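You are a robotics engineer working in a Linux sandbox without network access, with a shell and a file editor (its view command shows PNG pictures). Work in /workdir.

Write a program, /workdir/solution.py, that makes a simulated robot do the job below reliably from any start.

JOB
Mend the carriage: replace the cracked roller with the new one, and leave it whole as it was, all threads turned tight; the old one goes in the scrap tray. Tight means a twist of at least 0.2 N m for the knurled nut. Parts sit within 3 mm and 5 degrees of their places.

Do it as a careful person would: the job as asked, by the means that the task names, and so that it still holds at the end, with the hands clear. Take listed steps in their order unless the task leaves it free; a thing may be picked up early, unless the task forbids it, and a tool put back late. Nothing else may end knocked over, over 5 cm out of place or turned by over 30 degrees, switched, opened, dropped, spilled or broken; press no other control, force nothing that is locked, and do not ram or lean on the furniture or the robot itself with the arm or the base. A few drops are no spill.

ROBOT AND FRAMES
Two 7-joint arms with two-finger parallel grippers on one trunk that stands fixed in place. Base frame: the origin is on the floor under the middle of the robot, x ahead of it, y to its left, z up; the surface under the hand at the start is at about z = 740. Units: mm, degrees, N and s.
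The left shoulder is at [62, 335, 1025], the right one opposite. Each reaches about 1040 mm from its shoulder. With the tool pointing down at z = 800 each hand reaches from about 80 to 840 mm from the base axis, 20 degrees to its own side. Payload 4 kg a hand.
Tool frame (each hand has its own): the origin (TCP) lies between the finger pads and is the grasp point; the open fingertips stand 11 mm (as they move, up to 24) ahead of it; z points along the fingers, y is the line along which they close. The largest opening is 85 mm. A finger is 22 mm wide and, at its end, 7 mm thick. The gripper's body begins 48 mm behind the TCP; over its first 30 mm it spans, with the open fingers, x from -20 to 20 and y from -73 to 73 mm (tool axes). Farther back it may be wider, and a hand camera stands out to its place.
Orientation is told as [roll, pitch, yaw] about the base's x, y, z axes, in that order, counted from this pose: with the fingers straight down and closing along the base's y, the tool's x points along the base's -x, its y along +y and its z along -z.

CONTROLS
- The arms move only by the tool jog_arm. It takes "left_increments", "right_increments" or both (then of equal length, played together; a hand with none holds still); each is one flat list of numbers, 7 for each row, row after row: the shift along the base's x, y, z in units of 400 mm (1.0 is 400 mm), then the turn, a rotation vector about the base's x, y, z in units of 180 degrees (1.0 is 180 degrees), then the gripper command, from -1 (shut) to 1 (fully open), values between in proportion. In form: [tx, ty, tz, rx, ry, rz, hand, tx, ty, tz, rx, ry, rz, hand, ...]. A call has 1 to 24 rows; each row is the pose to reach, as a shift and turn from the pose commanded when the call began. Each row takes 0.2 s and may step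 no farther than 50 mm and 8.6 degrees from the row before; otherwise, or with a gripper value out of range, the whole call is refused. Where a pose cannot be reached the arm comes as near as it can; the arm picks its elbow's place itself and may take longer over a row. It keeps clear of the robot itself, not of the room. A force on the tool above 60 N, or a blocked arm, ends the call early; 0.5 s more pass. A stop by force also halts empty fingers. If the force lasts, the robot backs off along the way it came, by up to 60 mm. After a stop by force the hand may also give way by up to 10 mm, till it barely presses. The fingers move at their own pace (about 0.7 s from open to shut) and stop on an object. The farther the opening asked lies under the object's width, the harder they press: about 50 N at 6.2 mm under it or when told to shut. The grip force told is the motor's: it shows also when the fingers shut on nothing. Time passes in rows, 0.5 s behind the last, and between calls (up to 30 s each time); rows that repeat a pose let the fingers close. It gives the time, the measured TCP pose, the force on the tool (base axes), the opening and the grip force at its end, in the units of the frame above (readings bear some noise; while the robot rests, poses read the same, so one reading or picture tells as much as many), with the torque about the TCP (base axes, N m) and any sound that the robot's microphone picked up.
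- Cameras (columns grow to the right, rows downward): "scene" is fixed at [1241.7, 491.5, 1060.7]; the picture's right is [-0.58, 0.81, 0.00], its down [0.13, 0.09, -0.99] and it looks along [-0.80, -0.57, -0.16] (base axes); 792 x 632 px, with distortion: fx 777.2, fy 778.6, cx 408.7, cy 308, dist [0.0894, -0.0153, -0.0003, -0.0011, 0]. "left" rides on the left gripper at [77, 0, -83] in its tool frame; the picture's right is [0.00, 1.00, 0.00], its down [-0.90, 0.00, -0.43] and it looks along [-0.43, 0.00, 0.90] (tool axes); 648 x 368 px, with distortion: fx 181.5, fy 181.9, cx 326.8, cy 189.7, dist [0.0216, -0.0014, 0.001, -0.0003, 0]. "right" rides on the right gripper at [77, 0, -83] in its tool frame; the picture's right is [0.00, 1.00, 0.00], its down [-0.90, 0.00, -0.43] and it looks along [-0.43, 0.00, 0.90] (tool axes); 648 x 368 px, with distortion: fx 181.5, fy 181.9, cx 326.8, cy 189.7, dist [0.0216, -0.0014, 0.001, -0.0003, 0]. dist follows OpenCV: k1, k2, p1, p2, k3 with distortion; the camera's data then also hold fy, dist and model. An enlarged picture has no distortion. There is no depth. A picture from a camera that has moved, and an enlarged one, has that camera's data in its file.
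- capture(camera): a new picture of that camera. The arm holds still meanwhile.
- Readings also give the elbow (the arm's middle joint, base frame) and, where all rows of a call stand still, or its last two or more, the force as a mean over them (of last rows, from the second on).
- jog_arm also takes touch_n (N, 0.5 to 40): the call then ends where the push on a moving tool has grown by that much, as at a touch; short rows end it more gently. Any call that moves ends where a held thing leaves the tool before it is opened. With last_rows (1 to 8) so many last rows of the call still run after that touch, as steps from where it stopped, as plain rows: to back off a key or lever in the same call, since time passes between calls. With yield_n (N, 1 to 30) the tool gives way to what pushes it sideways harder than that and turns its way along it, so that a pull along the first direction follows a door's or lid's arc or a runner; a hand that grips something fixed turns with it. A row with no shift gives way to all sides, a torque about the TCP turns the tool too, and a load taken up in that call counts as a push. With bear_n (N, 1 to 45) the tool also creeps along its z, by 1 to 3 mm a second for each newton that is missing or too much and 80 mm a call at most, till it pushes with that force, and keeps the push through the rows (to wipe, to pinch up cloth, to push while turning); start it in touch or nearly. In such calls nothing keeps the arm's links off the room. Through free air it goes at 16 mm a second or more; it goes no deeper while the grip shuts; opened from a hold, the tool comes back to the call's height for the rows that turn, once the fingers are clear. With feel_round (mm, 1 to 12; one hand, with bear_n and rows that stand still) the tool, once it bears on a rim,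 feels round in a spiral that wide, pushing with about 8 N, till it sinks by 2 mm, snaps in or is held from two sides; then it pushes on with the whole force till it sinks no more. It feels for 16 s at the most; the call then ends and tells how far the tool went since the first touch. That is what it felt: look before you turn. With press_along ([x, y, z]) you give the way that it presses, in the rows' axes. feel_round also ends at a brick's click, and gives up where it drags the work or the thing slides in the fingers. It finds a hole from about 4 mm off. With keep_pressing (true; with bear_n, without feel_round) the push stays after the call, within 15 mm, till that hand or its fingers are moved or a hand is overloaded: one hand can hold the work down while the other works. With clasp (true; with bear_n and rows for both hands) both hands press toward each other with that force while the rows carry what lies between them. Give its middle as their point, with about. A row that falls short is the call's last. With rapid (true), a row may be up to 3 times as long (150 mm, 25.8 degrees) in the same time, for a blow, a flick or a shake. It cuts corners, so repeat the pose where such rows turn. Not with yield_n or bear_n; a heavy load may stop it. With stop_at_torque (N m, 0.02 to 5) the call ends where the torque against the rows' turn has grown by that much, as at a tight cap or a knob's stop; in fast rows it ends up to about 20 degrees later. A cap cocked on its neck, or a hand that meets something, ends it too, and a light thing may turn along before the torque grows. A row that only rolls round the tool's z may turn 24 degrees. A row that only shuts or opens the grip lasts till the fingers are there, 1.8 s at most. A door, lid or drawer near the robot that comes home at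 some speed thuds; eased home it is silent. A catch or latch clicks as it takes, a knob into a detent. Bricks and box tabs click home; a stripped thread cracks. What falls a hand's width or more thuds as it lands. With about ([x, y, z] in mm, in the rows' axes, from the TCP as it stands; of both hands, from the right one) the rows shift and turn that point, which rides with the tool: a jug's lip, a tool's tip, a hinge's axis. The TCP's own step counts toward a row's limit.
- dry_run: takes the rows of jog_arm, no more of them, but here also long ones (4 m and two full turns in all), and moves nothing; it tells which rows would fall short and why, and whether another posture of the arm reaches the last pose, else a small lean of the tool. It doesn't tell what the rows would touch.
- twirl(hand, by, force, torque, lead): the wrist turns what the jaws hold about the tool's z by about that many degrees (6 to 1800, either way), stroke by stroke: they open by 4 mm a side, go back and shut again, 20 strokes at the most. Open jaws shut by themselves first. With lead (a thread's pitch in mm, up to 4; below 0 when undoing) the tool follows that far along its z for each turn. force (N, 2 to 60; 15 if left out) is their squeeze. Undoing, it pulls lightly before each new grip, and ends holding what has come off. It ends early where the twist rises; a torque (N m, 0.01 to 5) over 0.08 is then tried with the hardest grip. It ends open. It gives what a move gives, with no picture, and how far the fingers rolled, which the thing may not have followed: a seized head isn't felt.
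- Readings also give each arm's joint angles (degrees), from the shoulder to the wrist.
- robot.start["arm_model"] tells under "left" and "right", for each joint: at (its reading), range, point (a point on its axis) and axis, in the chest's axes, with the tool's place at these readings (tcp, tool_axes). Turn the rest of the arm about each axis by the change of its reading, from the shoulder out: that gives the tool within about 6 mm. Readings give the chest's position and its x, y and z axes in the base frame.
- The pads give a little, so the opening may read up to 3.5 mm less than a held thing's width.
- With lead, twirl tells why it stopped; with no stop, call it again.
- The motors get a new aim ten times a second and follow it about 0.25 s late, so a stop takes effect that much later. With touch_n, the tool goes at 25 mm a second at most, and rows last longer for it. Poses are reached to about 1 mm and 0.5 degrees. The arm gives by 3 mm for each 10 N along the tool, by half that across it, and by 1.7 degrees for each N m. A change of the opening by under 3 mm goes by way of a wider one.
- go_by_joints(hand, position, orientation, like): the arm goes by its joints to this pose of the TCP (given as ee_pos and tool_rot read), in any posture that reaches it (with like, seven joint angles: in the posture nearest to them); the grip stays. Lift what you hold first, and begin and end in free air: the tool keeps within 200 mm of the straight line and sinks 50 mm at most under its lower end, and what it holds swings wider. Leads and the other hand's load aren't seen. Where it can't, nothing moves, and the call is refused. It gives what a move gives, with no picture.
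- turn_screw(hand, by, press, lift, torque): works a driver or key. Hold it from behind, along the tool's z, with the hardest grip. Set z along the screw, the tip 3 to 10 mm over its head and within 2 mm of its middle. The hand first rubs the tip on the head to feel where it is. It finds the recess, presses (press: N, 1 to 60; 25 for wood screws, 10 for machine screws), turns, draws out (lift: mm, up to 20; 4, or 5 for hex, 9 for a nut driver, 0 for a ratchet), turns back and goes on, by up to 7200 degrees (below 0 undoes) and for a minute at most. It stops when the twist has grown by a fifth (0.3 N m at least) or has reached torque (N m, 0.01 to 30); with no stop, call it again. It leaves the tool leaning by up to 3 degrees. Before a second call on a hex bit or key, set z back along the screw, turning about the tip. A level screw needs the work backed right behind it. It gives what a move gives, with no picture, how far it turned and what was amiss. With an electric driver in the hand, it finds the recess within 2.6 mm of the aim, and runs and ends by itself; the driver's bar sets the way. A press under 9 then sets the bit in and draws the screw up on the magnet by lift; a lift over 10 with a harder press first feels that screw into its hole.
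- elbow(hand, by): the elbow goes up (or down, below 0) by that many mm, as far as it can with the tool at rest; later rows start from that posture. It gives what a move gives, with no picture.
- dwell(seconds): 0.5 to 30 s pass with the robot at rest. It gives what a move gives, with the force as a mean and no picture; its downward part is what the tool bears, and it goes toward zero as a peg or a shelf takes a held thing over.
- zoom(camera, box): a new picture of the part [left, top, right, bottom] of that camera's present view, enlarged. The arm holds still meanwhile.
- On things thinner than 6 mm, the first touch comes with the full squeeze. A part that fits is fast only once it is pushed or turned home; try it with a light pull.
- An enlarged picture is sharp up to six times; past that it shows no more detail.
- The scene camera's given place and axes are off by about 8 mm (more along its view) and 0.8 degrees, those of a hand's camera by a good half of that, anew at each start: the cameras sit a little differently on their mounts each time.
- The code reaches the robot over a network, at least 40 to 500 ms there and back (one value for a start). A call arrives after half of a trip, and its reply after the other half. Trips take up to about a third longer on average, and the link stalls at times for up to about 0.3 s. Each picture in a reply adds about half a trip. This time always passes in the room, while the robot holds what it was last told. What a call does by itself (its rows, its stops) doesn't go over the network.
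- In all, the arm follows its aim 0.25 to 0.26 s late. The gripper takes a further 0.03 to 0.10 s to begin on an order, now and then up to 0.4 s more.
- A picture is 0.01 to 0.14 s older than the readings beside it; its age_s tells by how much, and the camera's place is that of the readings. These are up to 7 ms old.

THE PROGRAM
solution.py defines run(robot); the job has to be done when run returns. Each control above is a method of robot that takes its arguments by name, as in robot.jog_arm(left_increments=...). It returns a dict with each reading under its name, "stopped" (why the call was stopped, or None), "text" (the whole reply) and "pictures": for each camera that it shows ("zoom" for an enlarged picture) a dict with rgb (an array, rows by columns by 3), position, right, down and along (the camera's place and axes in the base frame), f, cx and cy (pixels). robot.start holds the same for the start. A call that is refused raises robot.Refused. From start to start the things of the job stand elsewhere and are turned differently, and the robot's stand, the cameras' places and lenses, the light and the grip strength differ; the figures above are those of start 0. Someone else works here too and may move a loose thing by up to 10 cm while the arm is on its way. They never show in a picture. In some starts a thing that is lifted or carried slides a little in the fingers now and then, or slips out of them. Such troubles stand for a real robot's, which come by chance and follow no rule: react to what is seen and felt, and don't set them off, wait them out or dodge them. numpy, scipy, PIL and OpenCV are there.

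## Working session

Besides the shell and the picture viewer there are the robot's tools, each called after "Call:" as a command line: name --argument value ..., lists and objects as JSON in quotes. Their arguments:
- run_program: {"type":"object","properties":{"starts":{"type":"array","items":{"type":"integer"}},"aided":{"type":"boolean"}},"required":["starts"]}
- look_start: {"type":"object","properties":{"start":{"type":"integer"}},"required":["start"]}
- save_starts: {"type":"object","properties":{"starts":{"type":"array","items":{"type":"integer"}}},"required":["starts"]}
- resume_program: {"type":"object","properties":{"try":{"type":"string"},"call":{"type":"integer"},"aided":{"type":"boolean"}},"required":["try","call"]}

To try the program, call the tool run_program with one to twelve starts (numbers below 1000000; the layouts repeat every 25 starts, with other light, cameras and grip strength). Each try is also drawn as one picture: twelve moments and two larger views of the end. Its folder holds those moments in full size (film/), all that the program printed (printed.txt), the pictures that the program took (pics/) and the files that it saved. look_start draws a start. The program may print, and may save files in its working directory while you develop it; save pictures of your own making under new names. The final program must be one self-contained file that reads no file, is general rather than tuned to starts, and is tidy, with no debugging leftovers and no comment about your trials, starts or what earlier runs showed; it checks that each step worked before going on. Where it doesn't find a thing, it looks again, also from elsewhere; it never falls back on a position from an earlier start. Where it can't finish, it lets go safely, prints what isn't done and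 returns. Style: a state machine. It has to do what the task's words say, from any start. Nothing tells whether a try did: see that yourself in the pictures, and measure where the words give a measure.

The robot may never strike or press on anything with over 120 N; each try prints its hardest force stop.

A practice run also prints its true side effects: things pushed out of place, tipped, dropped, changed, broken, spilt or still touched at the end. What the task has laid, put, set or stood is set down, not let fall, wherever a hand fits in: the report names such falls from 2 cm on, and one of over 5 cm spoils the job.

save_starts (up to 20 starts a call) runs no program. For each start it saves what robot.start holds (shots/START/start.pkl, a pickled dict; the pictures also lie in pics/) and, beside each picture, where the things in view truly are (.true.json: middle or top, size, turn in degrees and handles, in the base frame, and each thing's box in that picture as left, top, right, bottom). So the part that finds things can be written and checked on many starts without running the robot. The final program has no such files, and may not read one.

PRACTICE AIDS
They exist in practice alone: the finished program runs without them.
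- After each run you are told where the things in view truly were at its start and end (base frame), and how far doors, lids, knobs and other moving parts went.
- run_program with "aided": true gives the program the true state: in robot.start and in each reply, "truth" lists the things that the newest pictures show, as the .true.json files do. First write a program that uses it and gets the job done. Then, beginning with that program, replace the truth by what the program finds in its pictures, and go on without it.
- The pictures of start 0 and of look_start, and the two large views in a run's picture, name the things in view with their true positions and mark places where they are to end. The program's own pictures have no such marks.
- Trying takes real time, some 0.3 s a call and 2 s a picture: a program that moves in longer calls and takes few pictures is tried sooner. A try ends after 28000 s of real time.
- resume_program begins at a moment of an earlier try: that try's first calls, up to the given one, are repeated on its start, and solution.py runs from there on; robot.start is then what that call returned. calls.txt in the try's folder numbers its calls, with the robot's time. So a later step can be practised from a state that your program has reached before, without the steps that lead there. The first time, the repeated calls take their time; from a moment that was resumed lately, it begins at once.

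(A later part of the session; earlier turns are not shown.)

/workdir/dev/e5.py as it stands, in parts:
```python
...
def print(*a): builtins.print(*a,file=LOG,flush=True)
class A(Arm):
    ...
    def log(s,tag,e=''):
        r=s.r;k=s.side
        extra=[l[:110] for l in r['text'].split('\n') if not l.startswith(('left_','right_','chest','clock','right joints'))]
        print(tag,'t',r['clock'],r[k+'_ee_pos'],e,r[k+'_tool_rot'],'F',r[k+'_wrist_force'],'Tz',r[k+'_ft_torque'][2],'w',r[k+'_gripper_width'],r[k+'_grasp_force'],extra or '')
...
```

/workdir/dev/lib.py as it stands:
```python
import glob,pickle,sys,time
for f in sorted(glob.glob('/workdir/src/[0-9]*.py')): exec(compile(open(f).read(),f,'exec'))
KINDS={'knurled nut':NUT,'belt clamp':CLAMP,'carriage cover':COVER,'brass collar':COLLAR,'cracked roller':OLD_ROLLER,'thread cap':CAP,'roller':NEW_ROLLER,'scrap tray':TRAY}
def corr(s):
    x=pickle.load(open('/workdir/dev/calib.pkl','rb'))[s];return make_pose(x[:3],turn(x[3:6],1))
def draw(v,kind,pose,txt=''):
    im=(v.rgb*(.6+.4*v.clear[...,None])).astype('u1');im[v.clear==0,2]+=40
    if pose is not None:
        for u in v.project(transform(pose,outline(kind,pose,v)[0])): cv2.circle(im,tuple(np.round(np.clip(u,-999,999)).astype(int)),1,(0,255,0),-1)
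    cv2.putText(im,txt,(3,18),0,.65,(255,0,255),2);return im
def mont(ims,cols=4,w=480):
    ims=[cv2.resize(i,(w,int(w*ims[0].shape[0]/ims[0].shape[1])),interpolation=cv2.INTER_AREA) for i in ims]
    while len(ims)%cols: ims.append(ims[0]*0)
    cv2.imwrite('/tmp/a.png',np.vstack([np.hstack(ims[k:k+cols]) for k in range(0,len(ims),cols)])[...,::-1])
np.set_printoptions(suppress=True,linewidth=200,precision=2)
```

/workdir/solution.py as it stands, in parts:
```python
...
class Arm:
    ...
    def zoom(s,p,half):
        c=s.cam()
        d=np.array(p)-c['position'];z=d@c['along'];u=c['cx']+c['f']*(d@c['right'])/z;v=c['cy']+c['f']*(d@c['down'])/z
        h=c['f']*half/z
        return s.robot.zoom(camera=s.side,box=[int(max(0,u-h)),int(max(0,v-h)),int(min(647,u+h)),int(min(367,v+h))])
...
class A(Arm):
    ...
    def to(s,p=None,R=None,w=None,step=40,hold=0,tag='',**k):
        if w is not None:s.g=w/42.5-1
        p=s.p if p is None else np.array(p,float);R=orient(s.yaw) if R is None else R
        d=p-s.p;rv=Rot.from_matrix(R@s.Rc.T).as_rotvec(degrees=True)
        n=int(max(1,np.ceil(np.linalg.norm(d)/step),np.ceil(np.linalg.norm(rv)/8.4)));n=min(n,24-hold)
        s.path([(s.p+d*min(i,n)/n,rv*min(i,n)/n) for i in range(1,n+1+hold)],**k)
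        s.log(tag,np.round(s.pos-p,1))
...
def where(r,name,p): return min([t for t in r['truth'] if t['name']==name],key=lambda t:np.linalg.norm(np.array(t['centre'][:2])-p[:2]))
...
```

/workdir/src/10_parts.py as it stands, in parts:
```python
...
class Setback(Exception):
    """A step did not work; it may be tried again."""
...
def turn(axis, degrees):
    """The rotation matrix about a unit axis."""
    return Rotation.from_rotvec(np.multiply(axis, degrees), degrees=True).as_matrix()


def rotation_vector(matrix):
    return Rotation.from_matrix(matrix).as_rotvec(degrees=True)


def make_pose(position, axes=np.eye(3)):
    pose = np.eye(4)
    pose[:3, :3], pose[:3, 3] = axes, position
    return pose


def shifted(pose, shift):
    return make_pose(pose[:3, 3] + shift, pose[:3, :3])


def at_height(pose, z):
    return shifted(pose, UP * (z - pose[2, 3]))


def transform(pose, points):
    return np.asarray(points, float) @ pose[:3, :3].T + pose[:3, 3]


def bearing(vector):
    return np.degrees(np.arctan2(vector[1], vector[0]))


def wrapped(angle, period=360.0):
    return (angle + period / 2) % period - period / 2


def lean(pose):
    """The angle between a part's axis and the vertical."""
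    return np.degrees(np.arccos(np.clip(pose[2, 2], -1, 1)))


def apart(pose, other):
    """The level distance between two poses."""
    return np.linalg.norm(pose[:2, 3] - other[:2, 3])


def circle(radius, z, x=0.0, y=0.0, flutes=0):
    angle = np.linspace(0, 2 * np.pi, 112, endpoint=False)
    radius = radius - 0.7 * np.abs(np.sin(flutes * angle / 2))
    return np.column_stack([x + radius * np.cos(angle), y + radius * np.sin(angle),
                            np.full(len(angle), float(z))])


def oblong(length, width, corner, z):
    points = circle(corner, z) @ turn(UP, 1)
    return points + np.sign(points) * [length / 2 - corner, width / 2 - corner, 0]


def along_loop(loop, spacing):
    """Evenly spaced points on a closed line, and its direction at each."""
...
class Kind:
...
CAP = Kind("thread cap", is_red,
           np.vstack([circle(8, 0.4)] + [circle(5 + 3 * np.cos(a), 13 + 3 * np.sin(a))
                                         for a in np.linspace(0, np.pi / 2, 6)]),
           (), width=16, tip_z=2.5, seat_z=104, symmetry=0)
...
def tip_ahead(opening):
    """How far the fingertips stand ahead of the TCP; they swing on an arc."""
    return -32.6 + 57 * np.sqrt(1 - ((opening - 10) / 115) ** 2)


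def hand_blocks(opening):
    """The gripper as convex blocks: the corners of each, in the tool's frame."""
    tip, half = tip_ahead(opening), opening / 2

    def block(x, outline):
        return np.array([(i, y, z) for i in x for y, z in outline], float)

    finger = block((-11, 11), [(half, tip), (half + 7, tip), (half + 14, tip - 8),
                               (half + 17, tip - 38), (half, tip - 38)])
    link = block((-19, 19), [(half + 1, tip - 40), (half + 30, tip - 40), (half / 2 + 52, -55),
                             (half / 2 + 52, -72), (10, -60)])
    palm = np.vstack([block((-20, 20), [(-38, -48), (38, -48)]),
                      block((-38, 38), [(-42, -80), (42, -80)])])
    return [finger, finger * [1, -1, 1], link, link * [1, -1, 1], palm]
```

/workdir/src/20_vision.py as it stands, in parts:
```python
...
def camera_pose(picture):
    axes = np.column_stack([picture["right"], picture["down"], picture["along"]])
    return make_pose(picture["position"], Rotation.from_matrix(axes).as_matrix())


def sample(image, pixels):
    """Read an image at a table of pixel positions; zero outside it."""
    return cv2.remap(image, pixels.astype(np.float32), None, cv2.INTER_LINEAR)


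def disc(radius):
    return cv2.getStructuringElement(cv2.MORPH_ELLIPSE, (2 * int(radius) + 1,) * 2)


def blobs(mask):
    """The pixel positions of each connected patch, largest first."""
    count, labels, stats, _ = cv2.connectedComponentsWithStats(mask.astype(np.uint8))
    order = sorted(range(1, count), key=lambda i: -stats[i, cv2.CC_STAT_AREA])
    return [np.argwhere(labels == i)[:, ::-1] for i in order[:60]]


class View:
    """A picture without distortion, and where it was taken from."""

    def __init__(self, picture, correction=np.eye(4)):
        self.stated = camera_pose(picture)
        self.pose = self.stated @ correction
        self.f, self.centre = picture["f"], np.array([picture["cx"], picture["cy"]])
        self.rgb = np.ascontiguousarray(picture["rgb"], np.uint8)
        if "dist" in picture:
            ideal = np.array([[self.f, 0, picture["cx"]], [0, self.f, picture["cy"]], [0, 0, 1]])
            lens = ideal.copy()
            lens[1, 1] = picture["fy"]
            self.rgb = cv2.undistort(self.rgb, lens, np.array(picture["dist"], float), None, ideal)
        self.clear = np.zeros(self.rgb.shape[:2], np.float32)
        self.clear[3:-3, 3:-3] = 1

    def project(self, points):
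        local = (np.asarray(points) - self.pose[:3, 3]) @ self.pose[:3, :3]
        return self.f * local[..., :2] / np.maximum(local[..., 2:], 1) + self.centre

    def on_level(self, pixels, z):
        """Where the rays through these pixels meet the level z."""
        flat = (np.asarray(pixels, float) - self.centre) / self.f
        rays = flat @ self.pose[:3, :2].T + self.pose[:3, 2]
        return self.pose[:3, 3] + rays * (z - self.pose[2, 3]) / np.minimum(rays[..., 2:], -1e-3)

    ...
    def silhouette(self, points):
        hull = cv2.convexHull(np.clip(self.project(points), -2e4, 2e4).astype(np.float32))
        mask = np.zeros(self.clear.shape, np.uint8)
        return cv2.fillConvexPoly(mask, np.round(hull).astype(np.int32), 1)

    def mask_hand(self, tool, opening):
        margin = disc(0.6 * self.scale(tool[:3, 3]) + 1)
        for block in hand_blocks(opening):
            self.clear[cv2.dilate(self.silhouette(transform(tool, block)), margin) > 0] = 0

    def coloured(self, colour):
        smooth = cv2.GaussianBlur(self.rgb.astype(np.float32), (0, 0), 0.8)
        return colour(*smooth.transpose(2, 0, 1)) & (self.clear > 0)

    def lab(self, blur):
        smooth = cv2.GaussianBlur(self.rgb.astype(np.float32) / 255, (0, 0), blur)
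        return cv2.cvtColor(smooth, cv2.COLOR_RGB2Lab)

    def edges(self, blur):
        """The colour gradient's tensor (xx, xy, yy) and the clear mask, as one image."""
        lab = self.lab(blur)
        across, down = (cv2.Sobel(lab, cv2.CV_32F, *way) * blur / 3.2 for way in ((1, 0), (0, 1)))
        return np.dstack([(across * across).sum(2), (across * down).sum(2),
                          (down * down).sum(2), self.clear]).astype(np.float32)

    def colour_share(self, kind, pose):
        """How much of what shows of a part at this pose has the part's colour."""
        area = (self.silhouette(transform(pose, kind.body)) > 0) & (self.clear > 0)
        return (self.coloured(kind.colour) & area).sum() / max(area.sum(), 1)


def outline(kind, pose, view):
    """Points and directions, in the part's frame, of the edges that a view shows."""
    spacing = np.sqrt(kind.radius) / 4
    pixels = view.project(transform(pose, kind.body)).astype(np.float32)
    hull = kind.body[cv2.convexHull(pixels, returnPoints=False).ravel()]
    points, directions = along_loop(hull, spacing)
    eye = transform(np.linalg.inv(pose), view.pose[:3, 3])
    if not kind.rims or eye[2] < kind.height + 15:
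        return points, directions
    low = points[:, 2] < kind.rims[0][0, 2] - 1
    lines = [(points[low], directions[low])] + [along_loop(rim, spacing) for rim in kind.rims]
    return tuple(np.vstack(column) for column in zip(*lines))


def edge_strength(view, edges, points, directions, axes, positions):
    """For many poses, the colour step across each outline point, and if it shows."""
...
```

View /tmp/a.png

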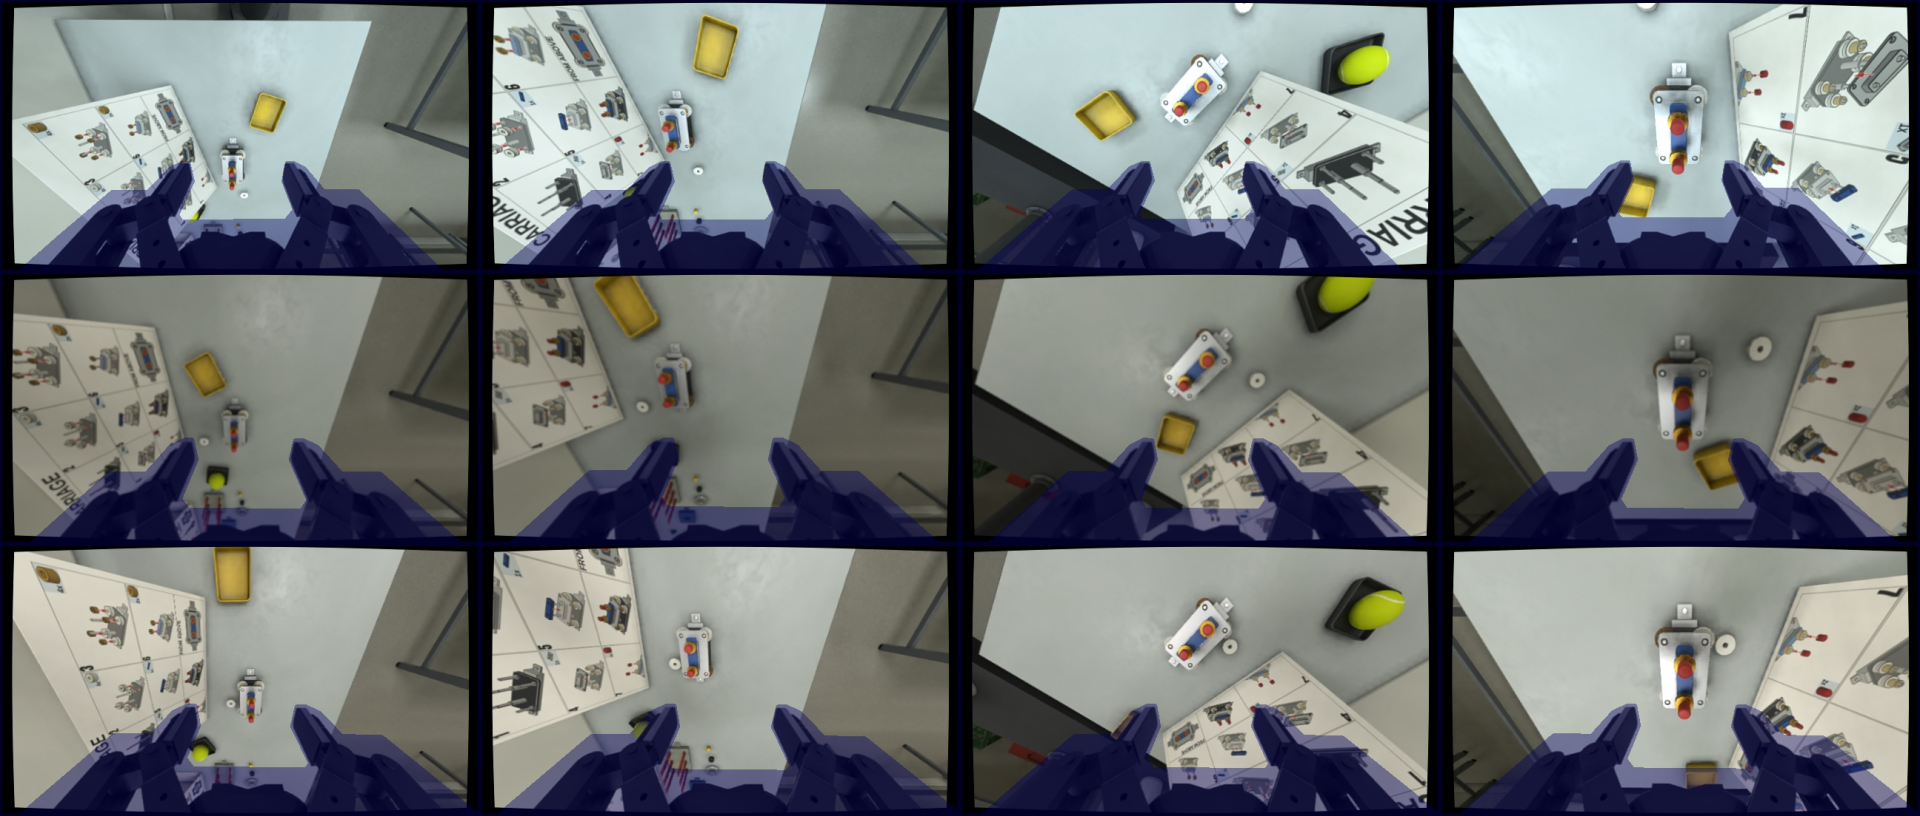

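```bash
cd /workdir; python3 - <<'E'
import re
p='src/10_parts.py';s=open(p).read()
s=s.replace('''np.vstack([circle(8, 0.4)] + [circle(5 + 3 * np.cos(a), 13 + 3 * np.sin(a))
                                         for a in np.linspace(0, np.pi / 2, 6)]),''','''np.vstack([circle(7.2, 0), circle(8, 0.8),
                      *(circle(4 + 4 * np.cos(a), 12 + 4 * np.sin(a))
                        for a in np.linspace(0, np.pi / 2, 6))]),''')
s=s.replace('''    link = block((-19, 19), [(half + 1, tip - 40), (half + 30, tip - 40), (half / 2 + 52, -55),
                             (half / 2 + 52, -72), (10, -60)])
    palm = np.vstack([block((-20, 20), [(-38, -48), (38, -48)]),
                      block((-38, 38), [(-42, -80), (42, -80)])])
    return [finger, finger * [1, -1, 1], link, link * [1, -1, 1], palm]''','''    link = np.vstack([block((-19, 19), [(half + 1, tip - 38), (half + 16, tip - 38), (10, -60)]),
                      block((-15, 15), [(half + 30, tip - 48), (half / 2 + 52, -60),
                                        (half / 2 + 52, -78)])])
    palm = np.vstack([block((-20, 20), [(-25, -48), (25, -48), (-38, -78), (38, -78)]),
                      block((-25, 25), [(-42, -85), (42, -85)])])
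    return [finger, finger * [1, -1, 1], link, link * [1, -1, 1], palm]''')
open(p,'w').write(s)
E
cat > dev/v6.py <<'E'
from lib import *
def bare(view,seeds):
    logs=np.log(cv2.GaussianBlur(view.rgb.astype(np.float32),(0,0),1.2)+10)
    slope=np.hypot(*(np.linalg.norm(cv2.Sobel(logs,cv2.CV_32F,*w),axis=2)/8 for w in((1,0),(0,1))))/1.73
    px=view.project(seeds)[None];ok=sample(view.clear,px)[0]>.99;px=px[:,ok]
    d=cv2.GaussianBlur(logs,(0,0),1)-np.median(sample(logs,px)[0],axis=0)
    light=d.mean(2);hue=np.linalg.norm(d-light[...,None],axis=2)
    print(np.percentile(sample(slope,px),[50,80]).round(4)*100,np.percentile(sample(hue,px),[50,80])*100,end='')
    m=(slope<.014)&(hue<.04)&(light>-.45)&(light<.3)&(view.clear>0)
    m=cv2.erode(m.astype('u1'),disc(1))
    n,lab=cv2.connectedComponents(m,connectivity=4);u=np.round(px[0]).astype(int);c=np.bincount(lab[u[:,1],u[:,0]],minlength=n);c[0]=0
    return cv2.dilate((c>.04*len(u))[lab].astype('u1'),disc(1)),slope,hue
ims=[]
X,Y=np.meshgrid(np.arange(100,1100,2.),np.arange(-400,300,2.));G=np.dstack([X,Y,X*0+740])
for s in (0,1,2,4,8,9):
    L=[l for l in pickle.load(open(f'runs/005_start{s}/log.pkl','rb')) if l['tag'] in('wide','survey')]
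    c=[t['centre'] for t in L[0]['truth'] if t['name']=='carriage cover'][0];seeds=along_loop(oblong(260,150,60,740),8)[0]+[*c[:2],0]
    F=0
    for i in (0,1,4):
        l=L[i];v=View(l['pic'],corr(s));v.mask_hand(make_pose(l['pos'],l['R']),85);m,sl,hu=bare(v,seeds);F=F+sample(m*80,v.project(G))
        if i==1:
            im=v.rgb.copy();im[m>0,1]=220;ims.append(im)
    ims.append(np.dstack([F]*3));print()
mont(ims)
E
python3 dev/v6.py
```

```text
[0.52 1.12] [0.35 0.49][0.31 0.55] [0.34 0.51][0.29 0.55] [0.35 0.56]
[0.45 0.72] [0.47 0.63][0.41 0.66] [0.33 0.57][0.33 0.69] [0.67 1.03]
[0.43 0.77] [0.68 0.86][0.37 0.74] [0.43 0.92][0.36 0.66] [0.39 0.67]
[0.82 1.25] [1.81 2.22][0.54 0.85] [0.37 0.66][0.39 0.84] [0.48 0.67]
[0.37 0.78] [0.34 0.59][0.35 0.62] [0.37 0.73][0.3  0.57] [0.36 0.61]
[0.44 0.91] [1.16 1.51][0.36 0.88] [0.46 0.67][0.27 0.47] [0.4  0.53]
```

View /tmp/a.png

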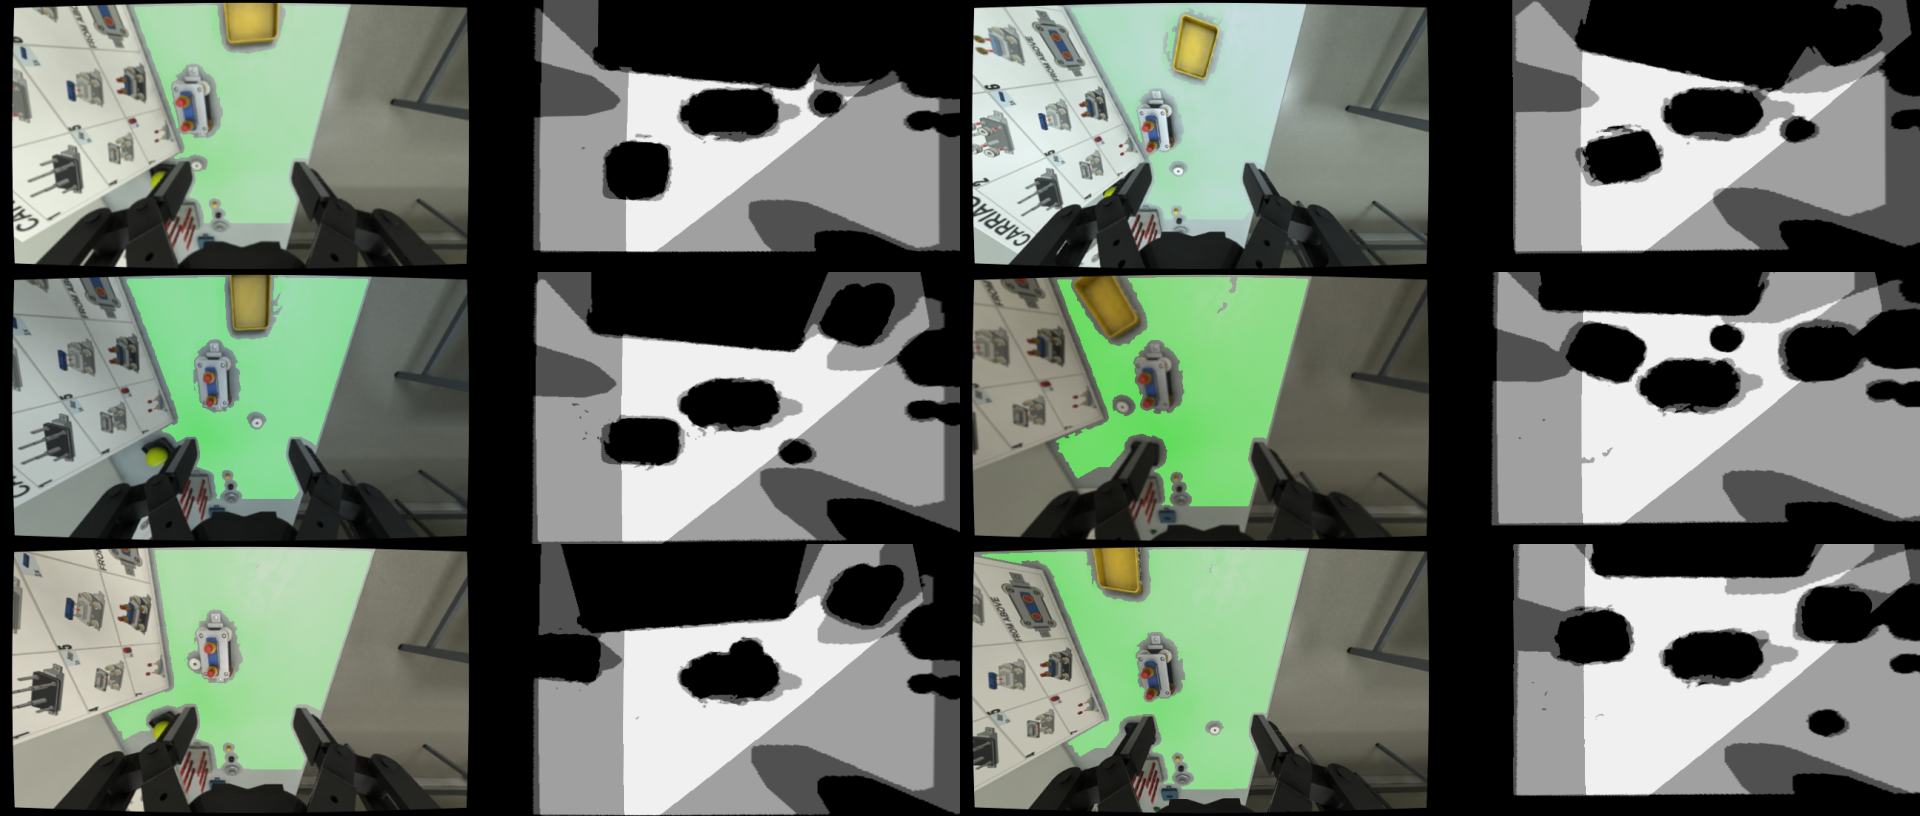

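```bash
cd /workdir; python3 - <<'E'
p='src/20_vision.py';s=open(p).read()
a=s.index('        if "dist" in picture:');b=s.index('        self.clear = np.zeros')
s=s[:a]+s[b:]
s=s.replace('''    def mask_hand(self, tool, opening):
        margin = disc(0.6 * self.scale(tool[:3, 3]) + 1)
        for block in hand_blocks(opening):
            self.clear[cv2.dilate(self.silhouette(transform(tool, block)), margin) > 0] = 0
''','''    def hide(self, points, margin):
        """Disregard what lies behind this convex body, and margin pixels round it."""
        self.clear[cv2.dilate(self.silhouette(points), disc(margin)) > 0] = 0

    def shows(self, points):
        return sample(self.clear, self.project(points)[None])[0] > 0.99
''')
s=s.replace('''    def lab(self, blur):
        smooth = cv2.GaussianBlur(self.rgb.astype(np.float32) / 255, (0, 0), blur)
        return cv2.cvtColor(smooth, cv2.COLOR_RGB2Lab)

''','').replace('''        lab = self.lab(blur)
''','''        smooth = cv2.GaussianBlur(self.rgb.astype(np.float32) / 255, (0, 0), blur)
        lab = cv2.cvtColor(smooth, cv2.COLOR_RGB2Lab)
''')
s=s.replace('''

def outline(kind''','''
    def bare_table(self, seeds):
        """The smooth, table-coloured area that hangs together with the seed points."""
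        pixels = np.round(self.project(seeds)[self.shows(seeds)]).astype(int)
        if len(pixels) < 5:
            return np.zeros_like(self.clear)
        at_seeds = pixels[:, 1], pixels[:, 0]
        logs = np.log(cv2.GaussianBlur(self.rgb.astype(np.float32), (0, 0), 1.2) + 10)
        slope = np.sqrt(sum((cv2.Sobel(logs, cv2.CV_32F, *way) ** 2).mean(2)
                            for way in ((1, 0), (0, 1)))) / 8
        change = cv2.GaussianBlur(logs, (0, 0), 1) - np.median(logs[at_seeds], axis=0)
        light = change.mean(2)
        hue = np.linalg.norm(change - light[..., None], axis=2)
        smooth = slope < max(0.014, 3 * np.median(slope[at_seeds]))
        alike = smooth & (hue < 0.04) & (light > -0.45) & (light < 0.3) & (self.clear > 0)
        count, labels = cv2.connectedComponents(cv2.erode(alike.astype(np.uint8), disc(1)), None, 4)
        seeded = np.bincount(labels[at_seeds], minlength=count) > 0.05 * len(pixels)
        return cv2.dilate((seeded[labels] & (labels > 0)).astype(np.float32), disc(1))


def outline(kind''')
s+='''def likely_poses(views, kind, places, count=4):
    """Where, among these places on the table, the views best show an upright part."""
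    yaws = np.arange(0, 180, 7.5) if kind.is_long else [0]
    scores = np.zeros((len(yaws), len(places)))
    face = kind.body[::len(kind.body) // 16] * [0.7, 0.7, 0] + 0.8 * kind.height * UP
    for view in views:
        edges = view.edges(1.2)
        tinted = view.coloured(kind.colour).astype(np.float32)
        for score, yaw in zip(scores, yaws):
            axes = turn(UP, yaw)
            tint = sample(tinted, view.project(places[:, None] + face @ axes.T)).mean(1)
            hopeful = np.flatnonzero(tint > 0.3)[:30000]
            if not len(hopeful):
                continue
            loops = kind.rims or (circle(kind.radius, kind.height / 2),)
            for loop in loops:
                lines = along_loop(loop, np.ptp(loop[:, 0]) / 4)
                strength, _ = edge_strength(view, edges, *lines, axes[None], places[hopeful])
                evidence = np.log1p(np.minimum(strength, 8)).mean(1)
                score[hopeful] += tint[hopeful] * evidence / len(loops)
    found = []
    while len(found) < count and scores.max(initial=0) > 0:
        yaw, place = np.unravel_index(scores.argmax(), scores.shape)
        found.append(make_pose(places[place], turn(UP, yaws[yaw])))
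        scores[:, np.linalg.norm(places - places[place], axis=1) < kind.radius] = 0
    return found


def find_carriage(views):
    """The carriage's rough pose: two red caps on a blue clamp, alike in all views."""
    def support(colour, points):
        return sum(sample(cv2.dilate(view.coloured(colour).astype(np.float32), disc(5)),
                          view.project(points)[None])[0] for view in views)

    pairs = []
    for view in views:
        spots = [view.on_level(patch.mean(0), TABLE_Z + CAP.seat_z + CAP.height / 2)
                 for patch in blobs(view.coloured(is_red)) if len(patch) > 15]
        pairs += [(a, b) for a, b in combinations(spots, 2)
                  if abs(np.linalg.norm(a - b) - 2 * STUD_X) < 8]
    if not pairs:
        return None
    first, second = np.array(pairs).transpose(1, 0, 2)
    middles = (first + second) / 2 * [1, 1, 0] + TABLE_Z * UP
    votes = np.array([support(is_red, first), support(is_red, second),
                      support(is_blue, middles + NUT.seat_z * UP)])
    best = np.argmax(votes.sum(0) + votes.min(0))
    if votes[:, best].min() < 1.5:
        return None
    return make_pose(middles[best], turn(UP, wrapped(bearing(first[best] - second[best]), 180)))


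def cap_pixel(view, place):
    """Where the middle of the cap expected near this place shows, or None."""
    scale, expected = view.scale(place), view.project(place)
    red = cv2.morphologyEx(view.coloured(is_red).astype(np.uint8), cv2.MORPH_OPEN, disc(3 * scale))
    spots = [patch.mean(0) for patch in blobs(red) if len(patch) > 130 * scale ** 2]
    spot = min(spots, key=lambda pixel: np.linalg.norm(pixel - expected), default=None)
    if spot is None or np.linalg.norm(spot - expected) > 25 * scale:
        return None
    guess = make_pose(view.on_level(spot, place[2]) - CAP.middle)
    pose, match = fit_pose(view, CAP, guess, (3, 3, 12, 0, 0, 0), view.pose[:3, :3])
    return view.project(transform(pose, CAP.middle)) if match > 0.7 else None


def calibrate(sightings, caps):
    """Solve for the camera's mounting error and the places of the two caps.

    sightings holds (view, which cap, pixel). The caps' height is the least
    certain figure, so the nominal one is kept if the pictures agree with it.
    """
    def unpack(x):
        return make_pose(x[:3], turn(x[3:6], 1)), caps + np.c_[x[6:10].reshape(2, 2), [x[10]] * 2]

    def misfits(x, height_weight):
        correction, places = unpack(x)
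        errors = [x[:3] / 50, x[3:6] / 5, [x[10] * height_weight]]
        for view, cap, pixel in sightings:
            view.pose = view.stated @ correction
            errors.append((view.project(places[cap]) - pixel) / view.scale(places[cap]))
        return np.concatenate(errors)

    fit = least_squares(misfits, np.zeros(11), args=(0,), loss="soft_l1", f_scale=0.2)
    if abs(fit.x[10]) < 4:
        fit = least_squares(misfits, fit.x, args=(2,), loss="soft_l1", f_scale=0.2)
    if np.percentile(np.abs(fit.fun[7:]), 80) > 0.4:
        raise Setback("the views of the caps do not agree")
    return unpack(fit.x)


'''
open(p,'w').write(s)
E
cat > src/30_table.py <<'E'
# --------------------------------------------------------------- table map

def hand_points(opening):
    """Points on the gripper, its camera and the wrist, in the tool's frame."""
    camera = np.array(list(product((45, 100), (-24, 24), (-62, -160))), float)
    connector = np.array(list(product((-60, -30), (-25, 25), (-85, -130))), float)
    edges = [np.linspace(a, b, 5) for block in hand_blocks(opening) + [camera, connector]
             for a, b in combinations(block, 2)]
    wrist = [circle(radius, z)[::7] for radius, z in ((40, -82), (48, -140), (48, -220))]
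    return np.unique(np.round(np.vstack(edges + wrist) / 2) * 2, axis=0)


def frame_blocks():
    """The carriage's fixed parts and its rollers and collars, as convex blocks."""
    blocks = [oblong(204, 34, 2, 22), oblong(124, 74, 8, 28)]
    for x in (-STUD_X, STUD_X):
        blocks += [circle(7, COVER.seat_z, x), circle(4, STUD_TOP, x)]
    for x, y in CORNERS:
        blocks += [circle(17, COLLAR.seat_z, x, y), circle(10, COVER.seat_z, x, y),
                   circle(4, PIN_TOP, x, y)]
    return blocks


class TableMap:
    """Where the table is bare, and how high things stand on the rest of it."""

    CELL = 2.0
    ORIGIN = np.array([100.0, -600.0])
    SHAPE = (550, 500)

    def __init__(self, z):
        self.z = z
        rows, columns = np.indices(self.SHAPE)
        flat = np.dstack([columns, rows]) * self.CELL + self.ORIGIN
        self.points = np.dstack([flat, np.full(self.SHAPE, z)])
        self.bare = np.zeros(self.SHAPE, bool)
        self.heights = np.zeros(self.SHAPE)
        self.room_by_level = {}

    def cells(self, points):
        return (np.asarray(points)[..., :2] - self.ORIGIN) / self.CELL

    def depth(self, mask):
        """For each cell, how far it lies inside the mask."""
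        return cv2.distanceTransform(mask.astype(np.uint8), cv2.DIST_L2, 5) * self.CELL

    def footprint(self, points, margin=0.0):
        hull = cv2.convexHull(np.round(self.cells(points)).astype(np.int32))
        mask = cv2.fillConvexPoly(np.zeros(self.SHAPE, np.uint8), hull, 1)
        return cv2.dilate(mask, disc(margin / self.CELL)) > 0

    def seen_bare(self, view, seeds):
        return sample(view.bare_table(seeds), view.project(self.points)) > 0.5

    def taken_places(self):
        """Places on the table where something may lie."""
        depth = self.depth(~self.bare)[::2, ::2]
        return self.points[::2, ::2][(depth > 0) & (depth < 80)]

    def explain(self, blocks):
        """Known things account for the patches, with their shadows, that they cover."""
        for block in blocks:
            self.bare |= self.footprint(block, margin=18)

    def raise_heights(self, blocks):
        """Known things get their heights; unknown ones are taken to rise steeply."""
        depth = self.depth(~self.bare)
        self.heights = np.where(depth > 6, np.minimum(15 + 2 * depth, 270), 0)
        for block in blocks:
            top = block[:, 2].max() - self.z
            self.heights = np.maximum(self.heights, self.footprint(block) * top)
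        self.room_by_level = {}

    def room(self, height):
        """For each cell, the distance to the nearest thing that is higher than this."""
        if height not in self.room_by_level:
            self.room_by_level[height] = self.depth(self.heights <= height + 0.5)
        return self.room_by_level[height]

    def clearance(self, points):
        """The least level distance from these points to anything as high as they are."""
        heights = np.clip(points[:, 2] - self.z, 0, 280)
        levels = np.where(heights < 130, heights // 2 * 2, heights // 10 * 10)
        columns, rows = np.clip(np.round(self.cells(points)).astype(int),
                                0, np.subtract(self.SHAPE[::-1], 1)).T
        return min(self.room(level)[rows[levels == level], columns[levels == level]].min()
                   for level in np.unique(levels))


E
cat > src/40_hand.py <<'E'
# -------------------------------------------------------------------- hand

def tool_axes(yaw, tilt=0.0):
    """Fingers down, turned by yaw; a tilt points them toward the camera's side."""
    return turn(UP, yaw) @ turn((0, 1, 0), tilt) @ np.diag([-1.0, 1.0, -1.0])


def tool_yaw(pose):
    """The tool's yaw, counted within the wrist's range."""
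    return wrapped(bearing(pose[:3, 1]) + 60) - 150


def poses_between(start, goal, step):
    """A straight way in rows, turning the wrist the way that its range allows."""
    swing = tool_yaw(goal) - tool_yaw(start)
    rest = rotation_vector(turn(UP, -swing) @ goal[:3, :3] @ start[:3, :3].T)
    shift = goal[:3, 3] - start[:3, 3]
    rows = max(np.linalg.norm(shift) / step, (abs(swing) + np.linalg.norm(rest)) / 8, 1)
    shares = np.linspace(0, 1, int(np.ceil(rows)) + 1)[1:]
    if np.linalg.norm(shift) * shares[0] > 8:
        shares = np.r_[shares[:-1], 1 - shares[0] * np.array([0.4, 0.1, 0])]
    return [make_pose(start[:3, 3] + share * shift,
                      turn(UP, share * swing) @ turn(rest, share) @ start[:3, :3])
            for share in shares]


class Hand:
    """One arm with its gripper and camera, driven by absolute poses."""

    def __init__(self, robot, side):
        self.robot, self.side, self.reply = robot, side, robot.start
        self.aim = self.pose
        self.asked_opening = min(self.opening, 85.0)
        self.lens = robot.start["pictures"][side]
        self.mount = np.linalg.inv(self.pose) @ camera_pose(self.lens)
        self.correction = np.eye(4)
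        model = robot.start["arm_model"][side]
        shoulder, elbow, wrist = np.array(model["point"])[1::2]
        self.shoulder = shoulder + robot.start["chest position"]
        self.length = np.linalg.norm(elbow - shoulder) + np.linalg.norm(wrist - elbow)
        self.wrist = -UP * np.linalg.norm(wrist - model["tcp"])

    def reading(self, name):
        return np.array(self.reply[f"{self.side}_{name}"])

    @property
    def pose(self):
        axes = Rotation.from_euler("xyz", self.reading("tool_rot"), degrees=True).as_matrix()
        return make_pose(self.reading("ee_pos"), axes @ tool_axes(0))

    @property
    def opening(self):
        return float(self.reading("gripper_width"))

    def holds(self, width):
        return abs(self.opening - width) < 3.5 and self.reading("grasp_force") > 5

    def slack(self, pose):
        """How much farther the arm could stretch at this pose."""
        return self.length - np.linalg.norm(transform(pose, self.wrist) - self.shoulder)

    def leaned_into_reach(self, pose):
        """The pose, with the wrist leaned toward the shoulder as far as reach needs."""
        axis = np.cross(pose[:3, 3] - self.shoulder, UP)
        for angle in range(0, 60, 2):
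            leaned = make_pose(pose[:3, 3], turn(axis / np.linalg.norm(axis), angle) @ pose[:3, :3])
            if self.slack(leaned) > 12:
                break
        return leaned

    def steps_to(self, poses):
        return [(pose[:3, 3] - self.aim[:3, 3], rotation_vector(pose[:3, :3] @ self.aim[:3, :3].T))
                for pose in poses]

    def increments(self, steps):
        grip = np.clip(self.asked_opening / 42.5 - 1, -1, 1)
        rows = [[*shift / 400, *rotation / 180, grip] for shift, rotation in steps]
        return {f"{self.side}_increments": np.ravel(rows).tolist()}

    def can_reach(self, *poses):
        way = [row for start, goal in zip((self.aim, *poses), poses)
               for row in poses_between(start, goal, 40)[::-6][::-1]]
        return "fall short" not in self.robot.dry_run(**self.increments(self.steps_to(way)))["text"]

    def jog(self, steps, **guard):
        """Run one call. True if its touch or torque guard ended it."""
        self.reply = self.robot.jog_arm(**self.increments(steps), **guard)
        shift, rotation = steps[-1]
        stopped = self.reply["stopped"] or ""
        if "on the row's line" in stopped:
            done = (self.pose[:3, 3] - self.aim[:3, 3]) @ shift / max(shift @ shift, 1e-9)
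            shift, rotation = done * shift, done * rotation
        self.aim = make_pose(self.aim[:3, 3] + shift, turn(rotation, 1) @ self.aim[:3, :3])
        short = "out of reach" in self.reply["text"]
        missed_by = np.linalg.norm(self.aim[:3, 3] - self.pose[:3, 3])
        if short or (stopped and "on the row's line" not in stopped):
            self.aim = self.pose
        if stopped and "asked" not in stopped:
            raise Setback(stopped)
        if short and not stopped and missed_by > 5:
            raise Setback("a pose was out of reach")
        return bool(stopped)

    def move(self, *goals, step=40.0, rest=0, opening=None, **guard):
        """Go straight from goal to goal, then rest some rows. True if a guard ended it."""
        if opening is not None:
            self.asked_opening = opening
        rows = [row for start, goal in zip((self.aim, *goals), goals)
                for row in poses_between(start, goal, step)] + [goals[-1]] * rest
        calls = np.array_split(rows, -(-len(rows) // 22))
        return any(self.jog(self.steps_to(call), **guard) for call in calls)

    def settle(self, goal, within=0.6):
        """Come to rest in free air, exactly over the goal."""
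        self.move(goal, step=6, rest=2)
        for _ in range(4):
            if apart(self.pose, goal) < within:
                break
            error, twist = self.steps_to([self.pose])[0]
            self.aim = make_pose(self.aim[:3, 3] + 0.3 * error, turn(twist, 0.3) @ self.aim[:3, :3])
            self.move(goal, rest=1)

    def roll(self, angle, rise=0.0, **guard):
        """Turn about the tool's axis, anticlockwise seen from above, while rising."""
        back = -self.aim[:3, 2]
        shares = np.linspace(0, 1, int(abs(angle) // 20) + 2)[1:]
        return self.jog([(back * rise * share, back * angle * share) for share in shares], **guard)

    def set_fingers(self, opening):
        self.move(self.aim, opening=opening)

    def tighten(self):
        """Turn the nut between the fingers up to its torque. True if that was reached."""
        self.reply = self.robot.twirl(hand=self.side, by=120, force=30,
                                      torque=NUT_TORQUE, lead=THREAD_PITCH)
        self.aim, self.asked_opening = self.pose, self.opening
        return "rose to the torque" in (self.reply["stopped"] or "")

    def look(self, points=None, margin=12.0):
        """A view enlarged on these points, or the whole view."""
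        size = np.array(self.lens["rgb"].shape[1::-1])
        low, high = np.zeros(2), size
        if points is not None:
            finder = View(self.lens)
            finder.pose = self.pose @ self.mount @ self.correction
            pixels = finder.project(points)
            border = margin * finder.scale(np.mean(points, axis=0))
            low = np.clip(pixels.min(0) - border, 0, size - 40)
            high = np.clip(pixels.max(0) + border, low + 40, size)
        reply = self.robot.zoom(camera=self.side, box=[int(edge) for edge in (*low, *high)])
        view = View(reply["pictures"]["zoom"], self.correction)
        view.tool = view.stated @ np.linalg.inv(self.mount)
        for block in hand_blocks(self.opening):
            view.hide(transform(view.tool, block), 1 + 0.6 * view.scale(view.tool[:3, 3]))
        return view


E
cat > src/50_job.py <<'E'
# --------------------------------------------------------------------- job

TRAVEL_HEIGHT = 162.0          # TCP over the table: a held part clears the carriage
SURVEY_HEIGHT = 310.0          # the hand clears everything on the table
HOVER = 45.0
STROKE_YAWS = (-300.0, 0.0)
SURVEY_STATIONS = (((430, -30, -90), (640, -210, -90), (580, -20, -90)),
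                   ((380, -200, -170), (620, -120, -10), (480, 110, -60)))
MOST_SETBACKS = 6              # for one step of the plan


class Place(Enum):
    SEAT = "in the carriage"
    POST = "loose on its stud or pin"
    TABLE = "on the table"
    TRAY = "in the scrap tray"
    HAND = "in the hand"
    UNKNOWN = "not found"


class State(Enum):
    SURVEY = auto()
    CALIBRATE = auto()
    INVENTORY = auto()
    CHOOSE = auto()
    SEARCH = auto()
    GRASP = auto()
    UNSCREW = auto()
    LIFT = auto()
    PARK = auto()
    SCRAP = auto()
    OFFER = auto()
    PUSH_HOME = auto()
    SCREW = auto()
    CHECK_SEAT = auto()
    INSPECT = auto()
    RECOVER = auto()
    GIVE_UP = auto()
    END = auto()


@dataclass(eq=False)
class Part:
    kind: Kind
    seat: np.ndarray = None     # its pose when built in
    pose: np.ndarray = None     # where it was last known to be
    place: Place = Place.UNKNOWN

    @property
    def body(self):
        return transform(self.pose, self.kind.body)


class Repair:
    """The state machine. Each state is the method of its name and returns the next."""

    def __init__(self, robot):
        self.hand, self.idle_hand = Hand(robot, "right"), Hand(robot, "left")
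        self.carriage = None
        self.table = TableMap(TABLE_Z)
        self.views = []
        self.tray = Part(TRAY)
        self.parts = []
        self.plan = []          # (part, the place it has to get to), in order
        self.held = None        # the held part's pose in the tool's frame
        self.setbacks = 0

    def run(self):
        state = State.SURVEY
        while state is not State.END:
            try:
                state = getattr(self, state.name.lower())()
            except (Setback, self.hand.robot.Refused) as trouble:
                print(f"{state.name.lower()}: {trouble}")
                self.setbacks += 1
                if state is State.GIVE_UP:
                    break
                state = State.RECOVER if self.setbacks <= MOST_SETBACKS else State.GIVE_UP

    @property
    def part(self):
        return self.plan[0][0]

    @property
    def goal(self):
        return self.plan[0][1]

    # Finding things

    def survey(self):
        idle = self.idle_hand
        aside = make_pose(idle.shoulder + [340, 85, 95], idle.aim[:3, :3])
        idle.move(at_height(idle.aim, aside[2, 3]), aside)
        self.look_round()
        self.carriage = find_carriage(self.views)
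        if self.carriage is None:
            raise Setback("the carriage is not in view")
        return State.CALIBRATE

    def calibrate(self):
        """View the caps from all round, for the studs' places and the camera's own."""
        caps = transform(self.carriage, [(x, 0, CAP.seat_z) + CAP.middle for x in (-STUD_X, STUD_X)])
        whole = np.vstack([caps, transform(self.carriage, oblong(130, 88, 17, COLLAR.seat_z))])
        views = []
        for yaw, tilt, height in ((-100, 0, 250), (-10, 0, 170), (-100, 0, 170),
                                  (-170, 20, 170), (-280, 0, 170), (-190, 0, 170)):
            station = make_pose(self.carriage[:3, 3] + UP * height, tool_axes(yaw, tilt))
            self.hand.move(self.hand.leaned_into_reach(station), rest=3)
            views.append(self.hand.look(whole, margin=5))
        sightings = [(view, cap, pixel) for view in views for cap in (0, 1)
                     if (pixel := cap_pixel(view, caps[cap])) is not None]
        if len(sightings) < 9:
            raise Setback("the caps do not show from all round")
        self.hand.correction, caps = calibrate(sightings, caps)
        for view in views + self.views:
            view.pose = view.stated @ self.hand.correction
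        self.carriage = make_pose(caps.mean(0) - UP * CAP.seat_z - CAP.middle,
                                  turn(UP, bearing(caps[1] - caps[0])))
        self.table = TableMap(self.carriage[2, 3])
        brown = [sum(view.colour_share(OLD_ROLLER, self.seat(OLD_ROLLER, *corner)) for view in views)
                 for corner in CORNERS]
        if max(brown) < 1.5 * sorted(brown)[-2]:
            raise Setback("no roller stands out as the cracked one")
        self.make_plan(CORNERS[np.argmax(brown)])
        return State.INVENTORY

    def seat(self, kind, x=0.0, y=0.0):
        return self.carriage @ make_pose((x, y, kind.seat_z))

    def make_plan(self, corner):
        def built_in(kind, *at):
            return Part(kind, self.seat(kind, *at), self.seat(kind, *at), Place.SEAT)

        above = [built_in(kind, x) for kind in (CAP, NUT) for x in (-STUD_X, STUD_X)]
        above += [built_in(CLAMP), built_in(COVER), built_in(COLLAR, *corner)]
        old, new = built_in(OLD_ROLLER, *corner), Part(NEW_ROLLER, self.seat(NEW_ROLLER, *corner))
        self.parts = [self.tray, *above, old, new]
        self.plan = [(part, Place.TABLE) for part in above] + [(old, Place.TRAY)]
        self.plan += [(part, Place.SEAT) for part in (new, *above[::-1])]

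    def inventory(self):
        self.map_table()
        for part in self.parts:
            if part.place is Place.UNKNOWN:
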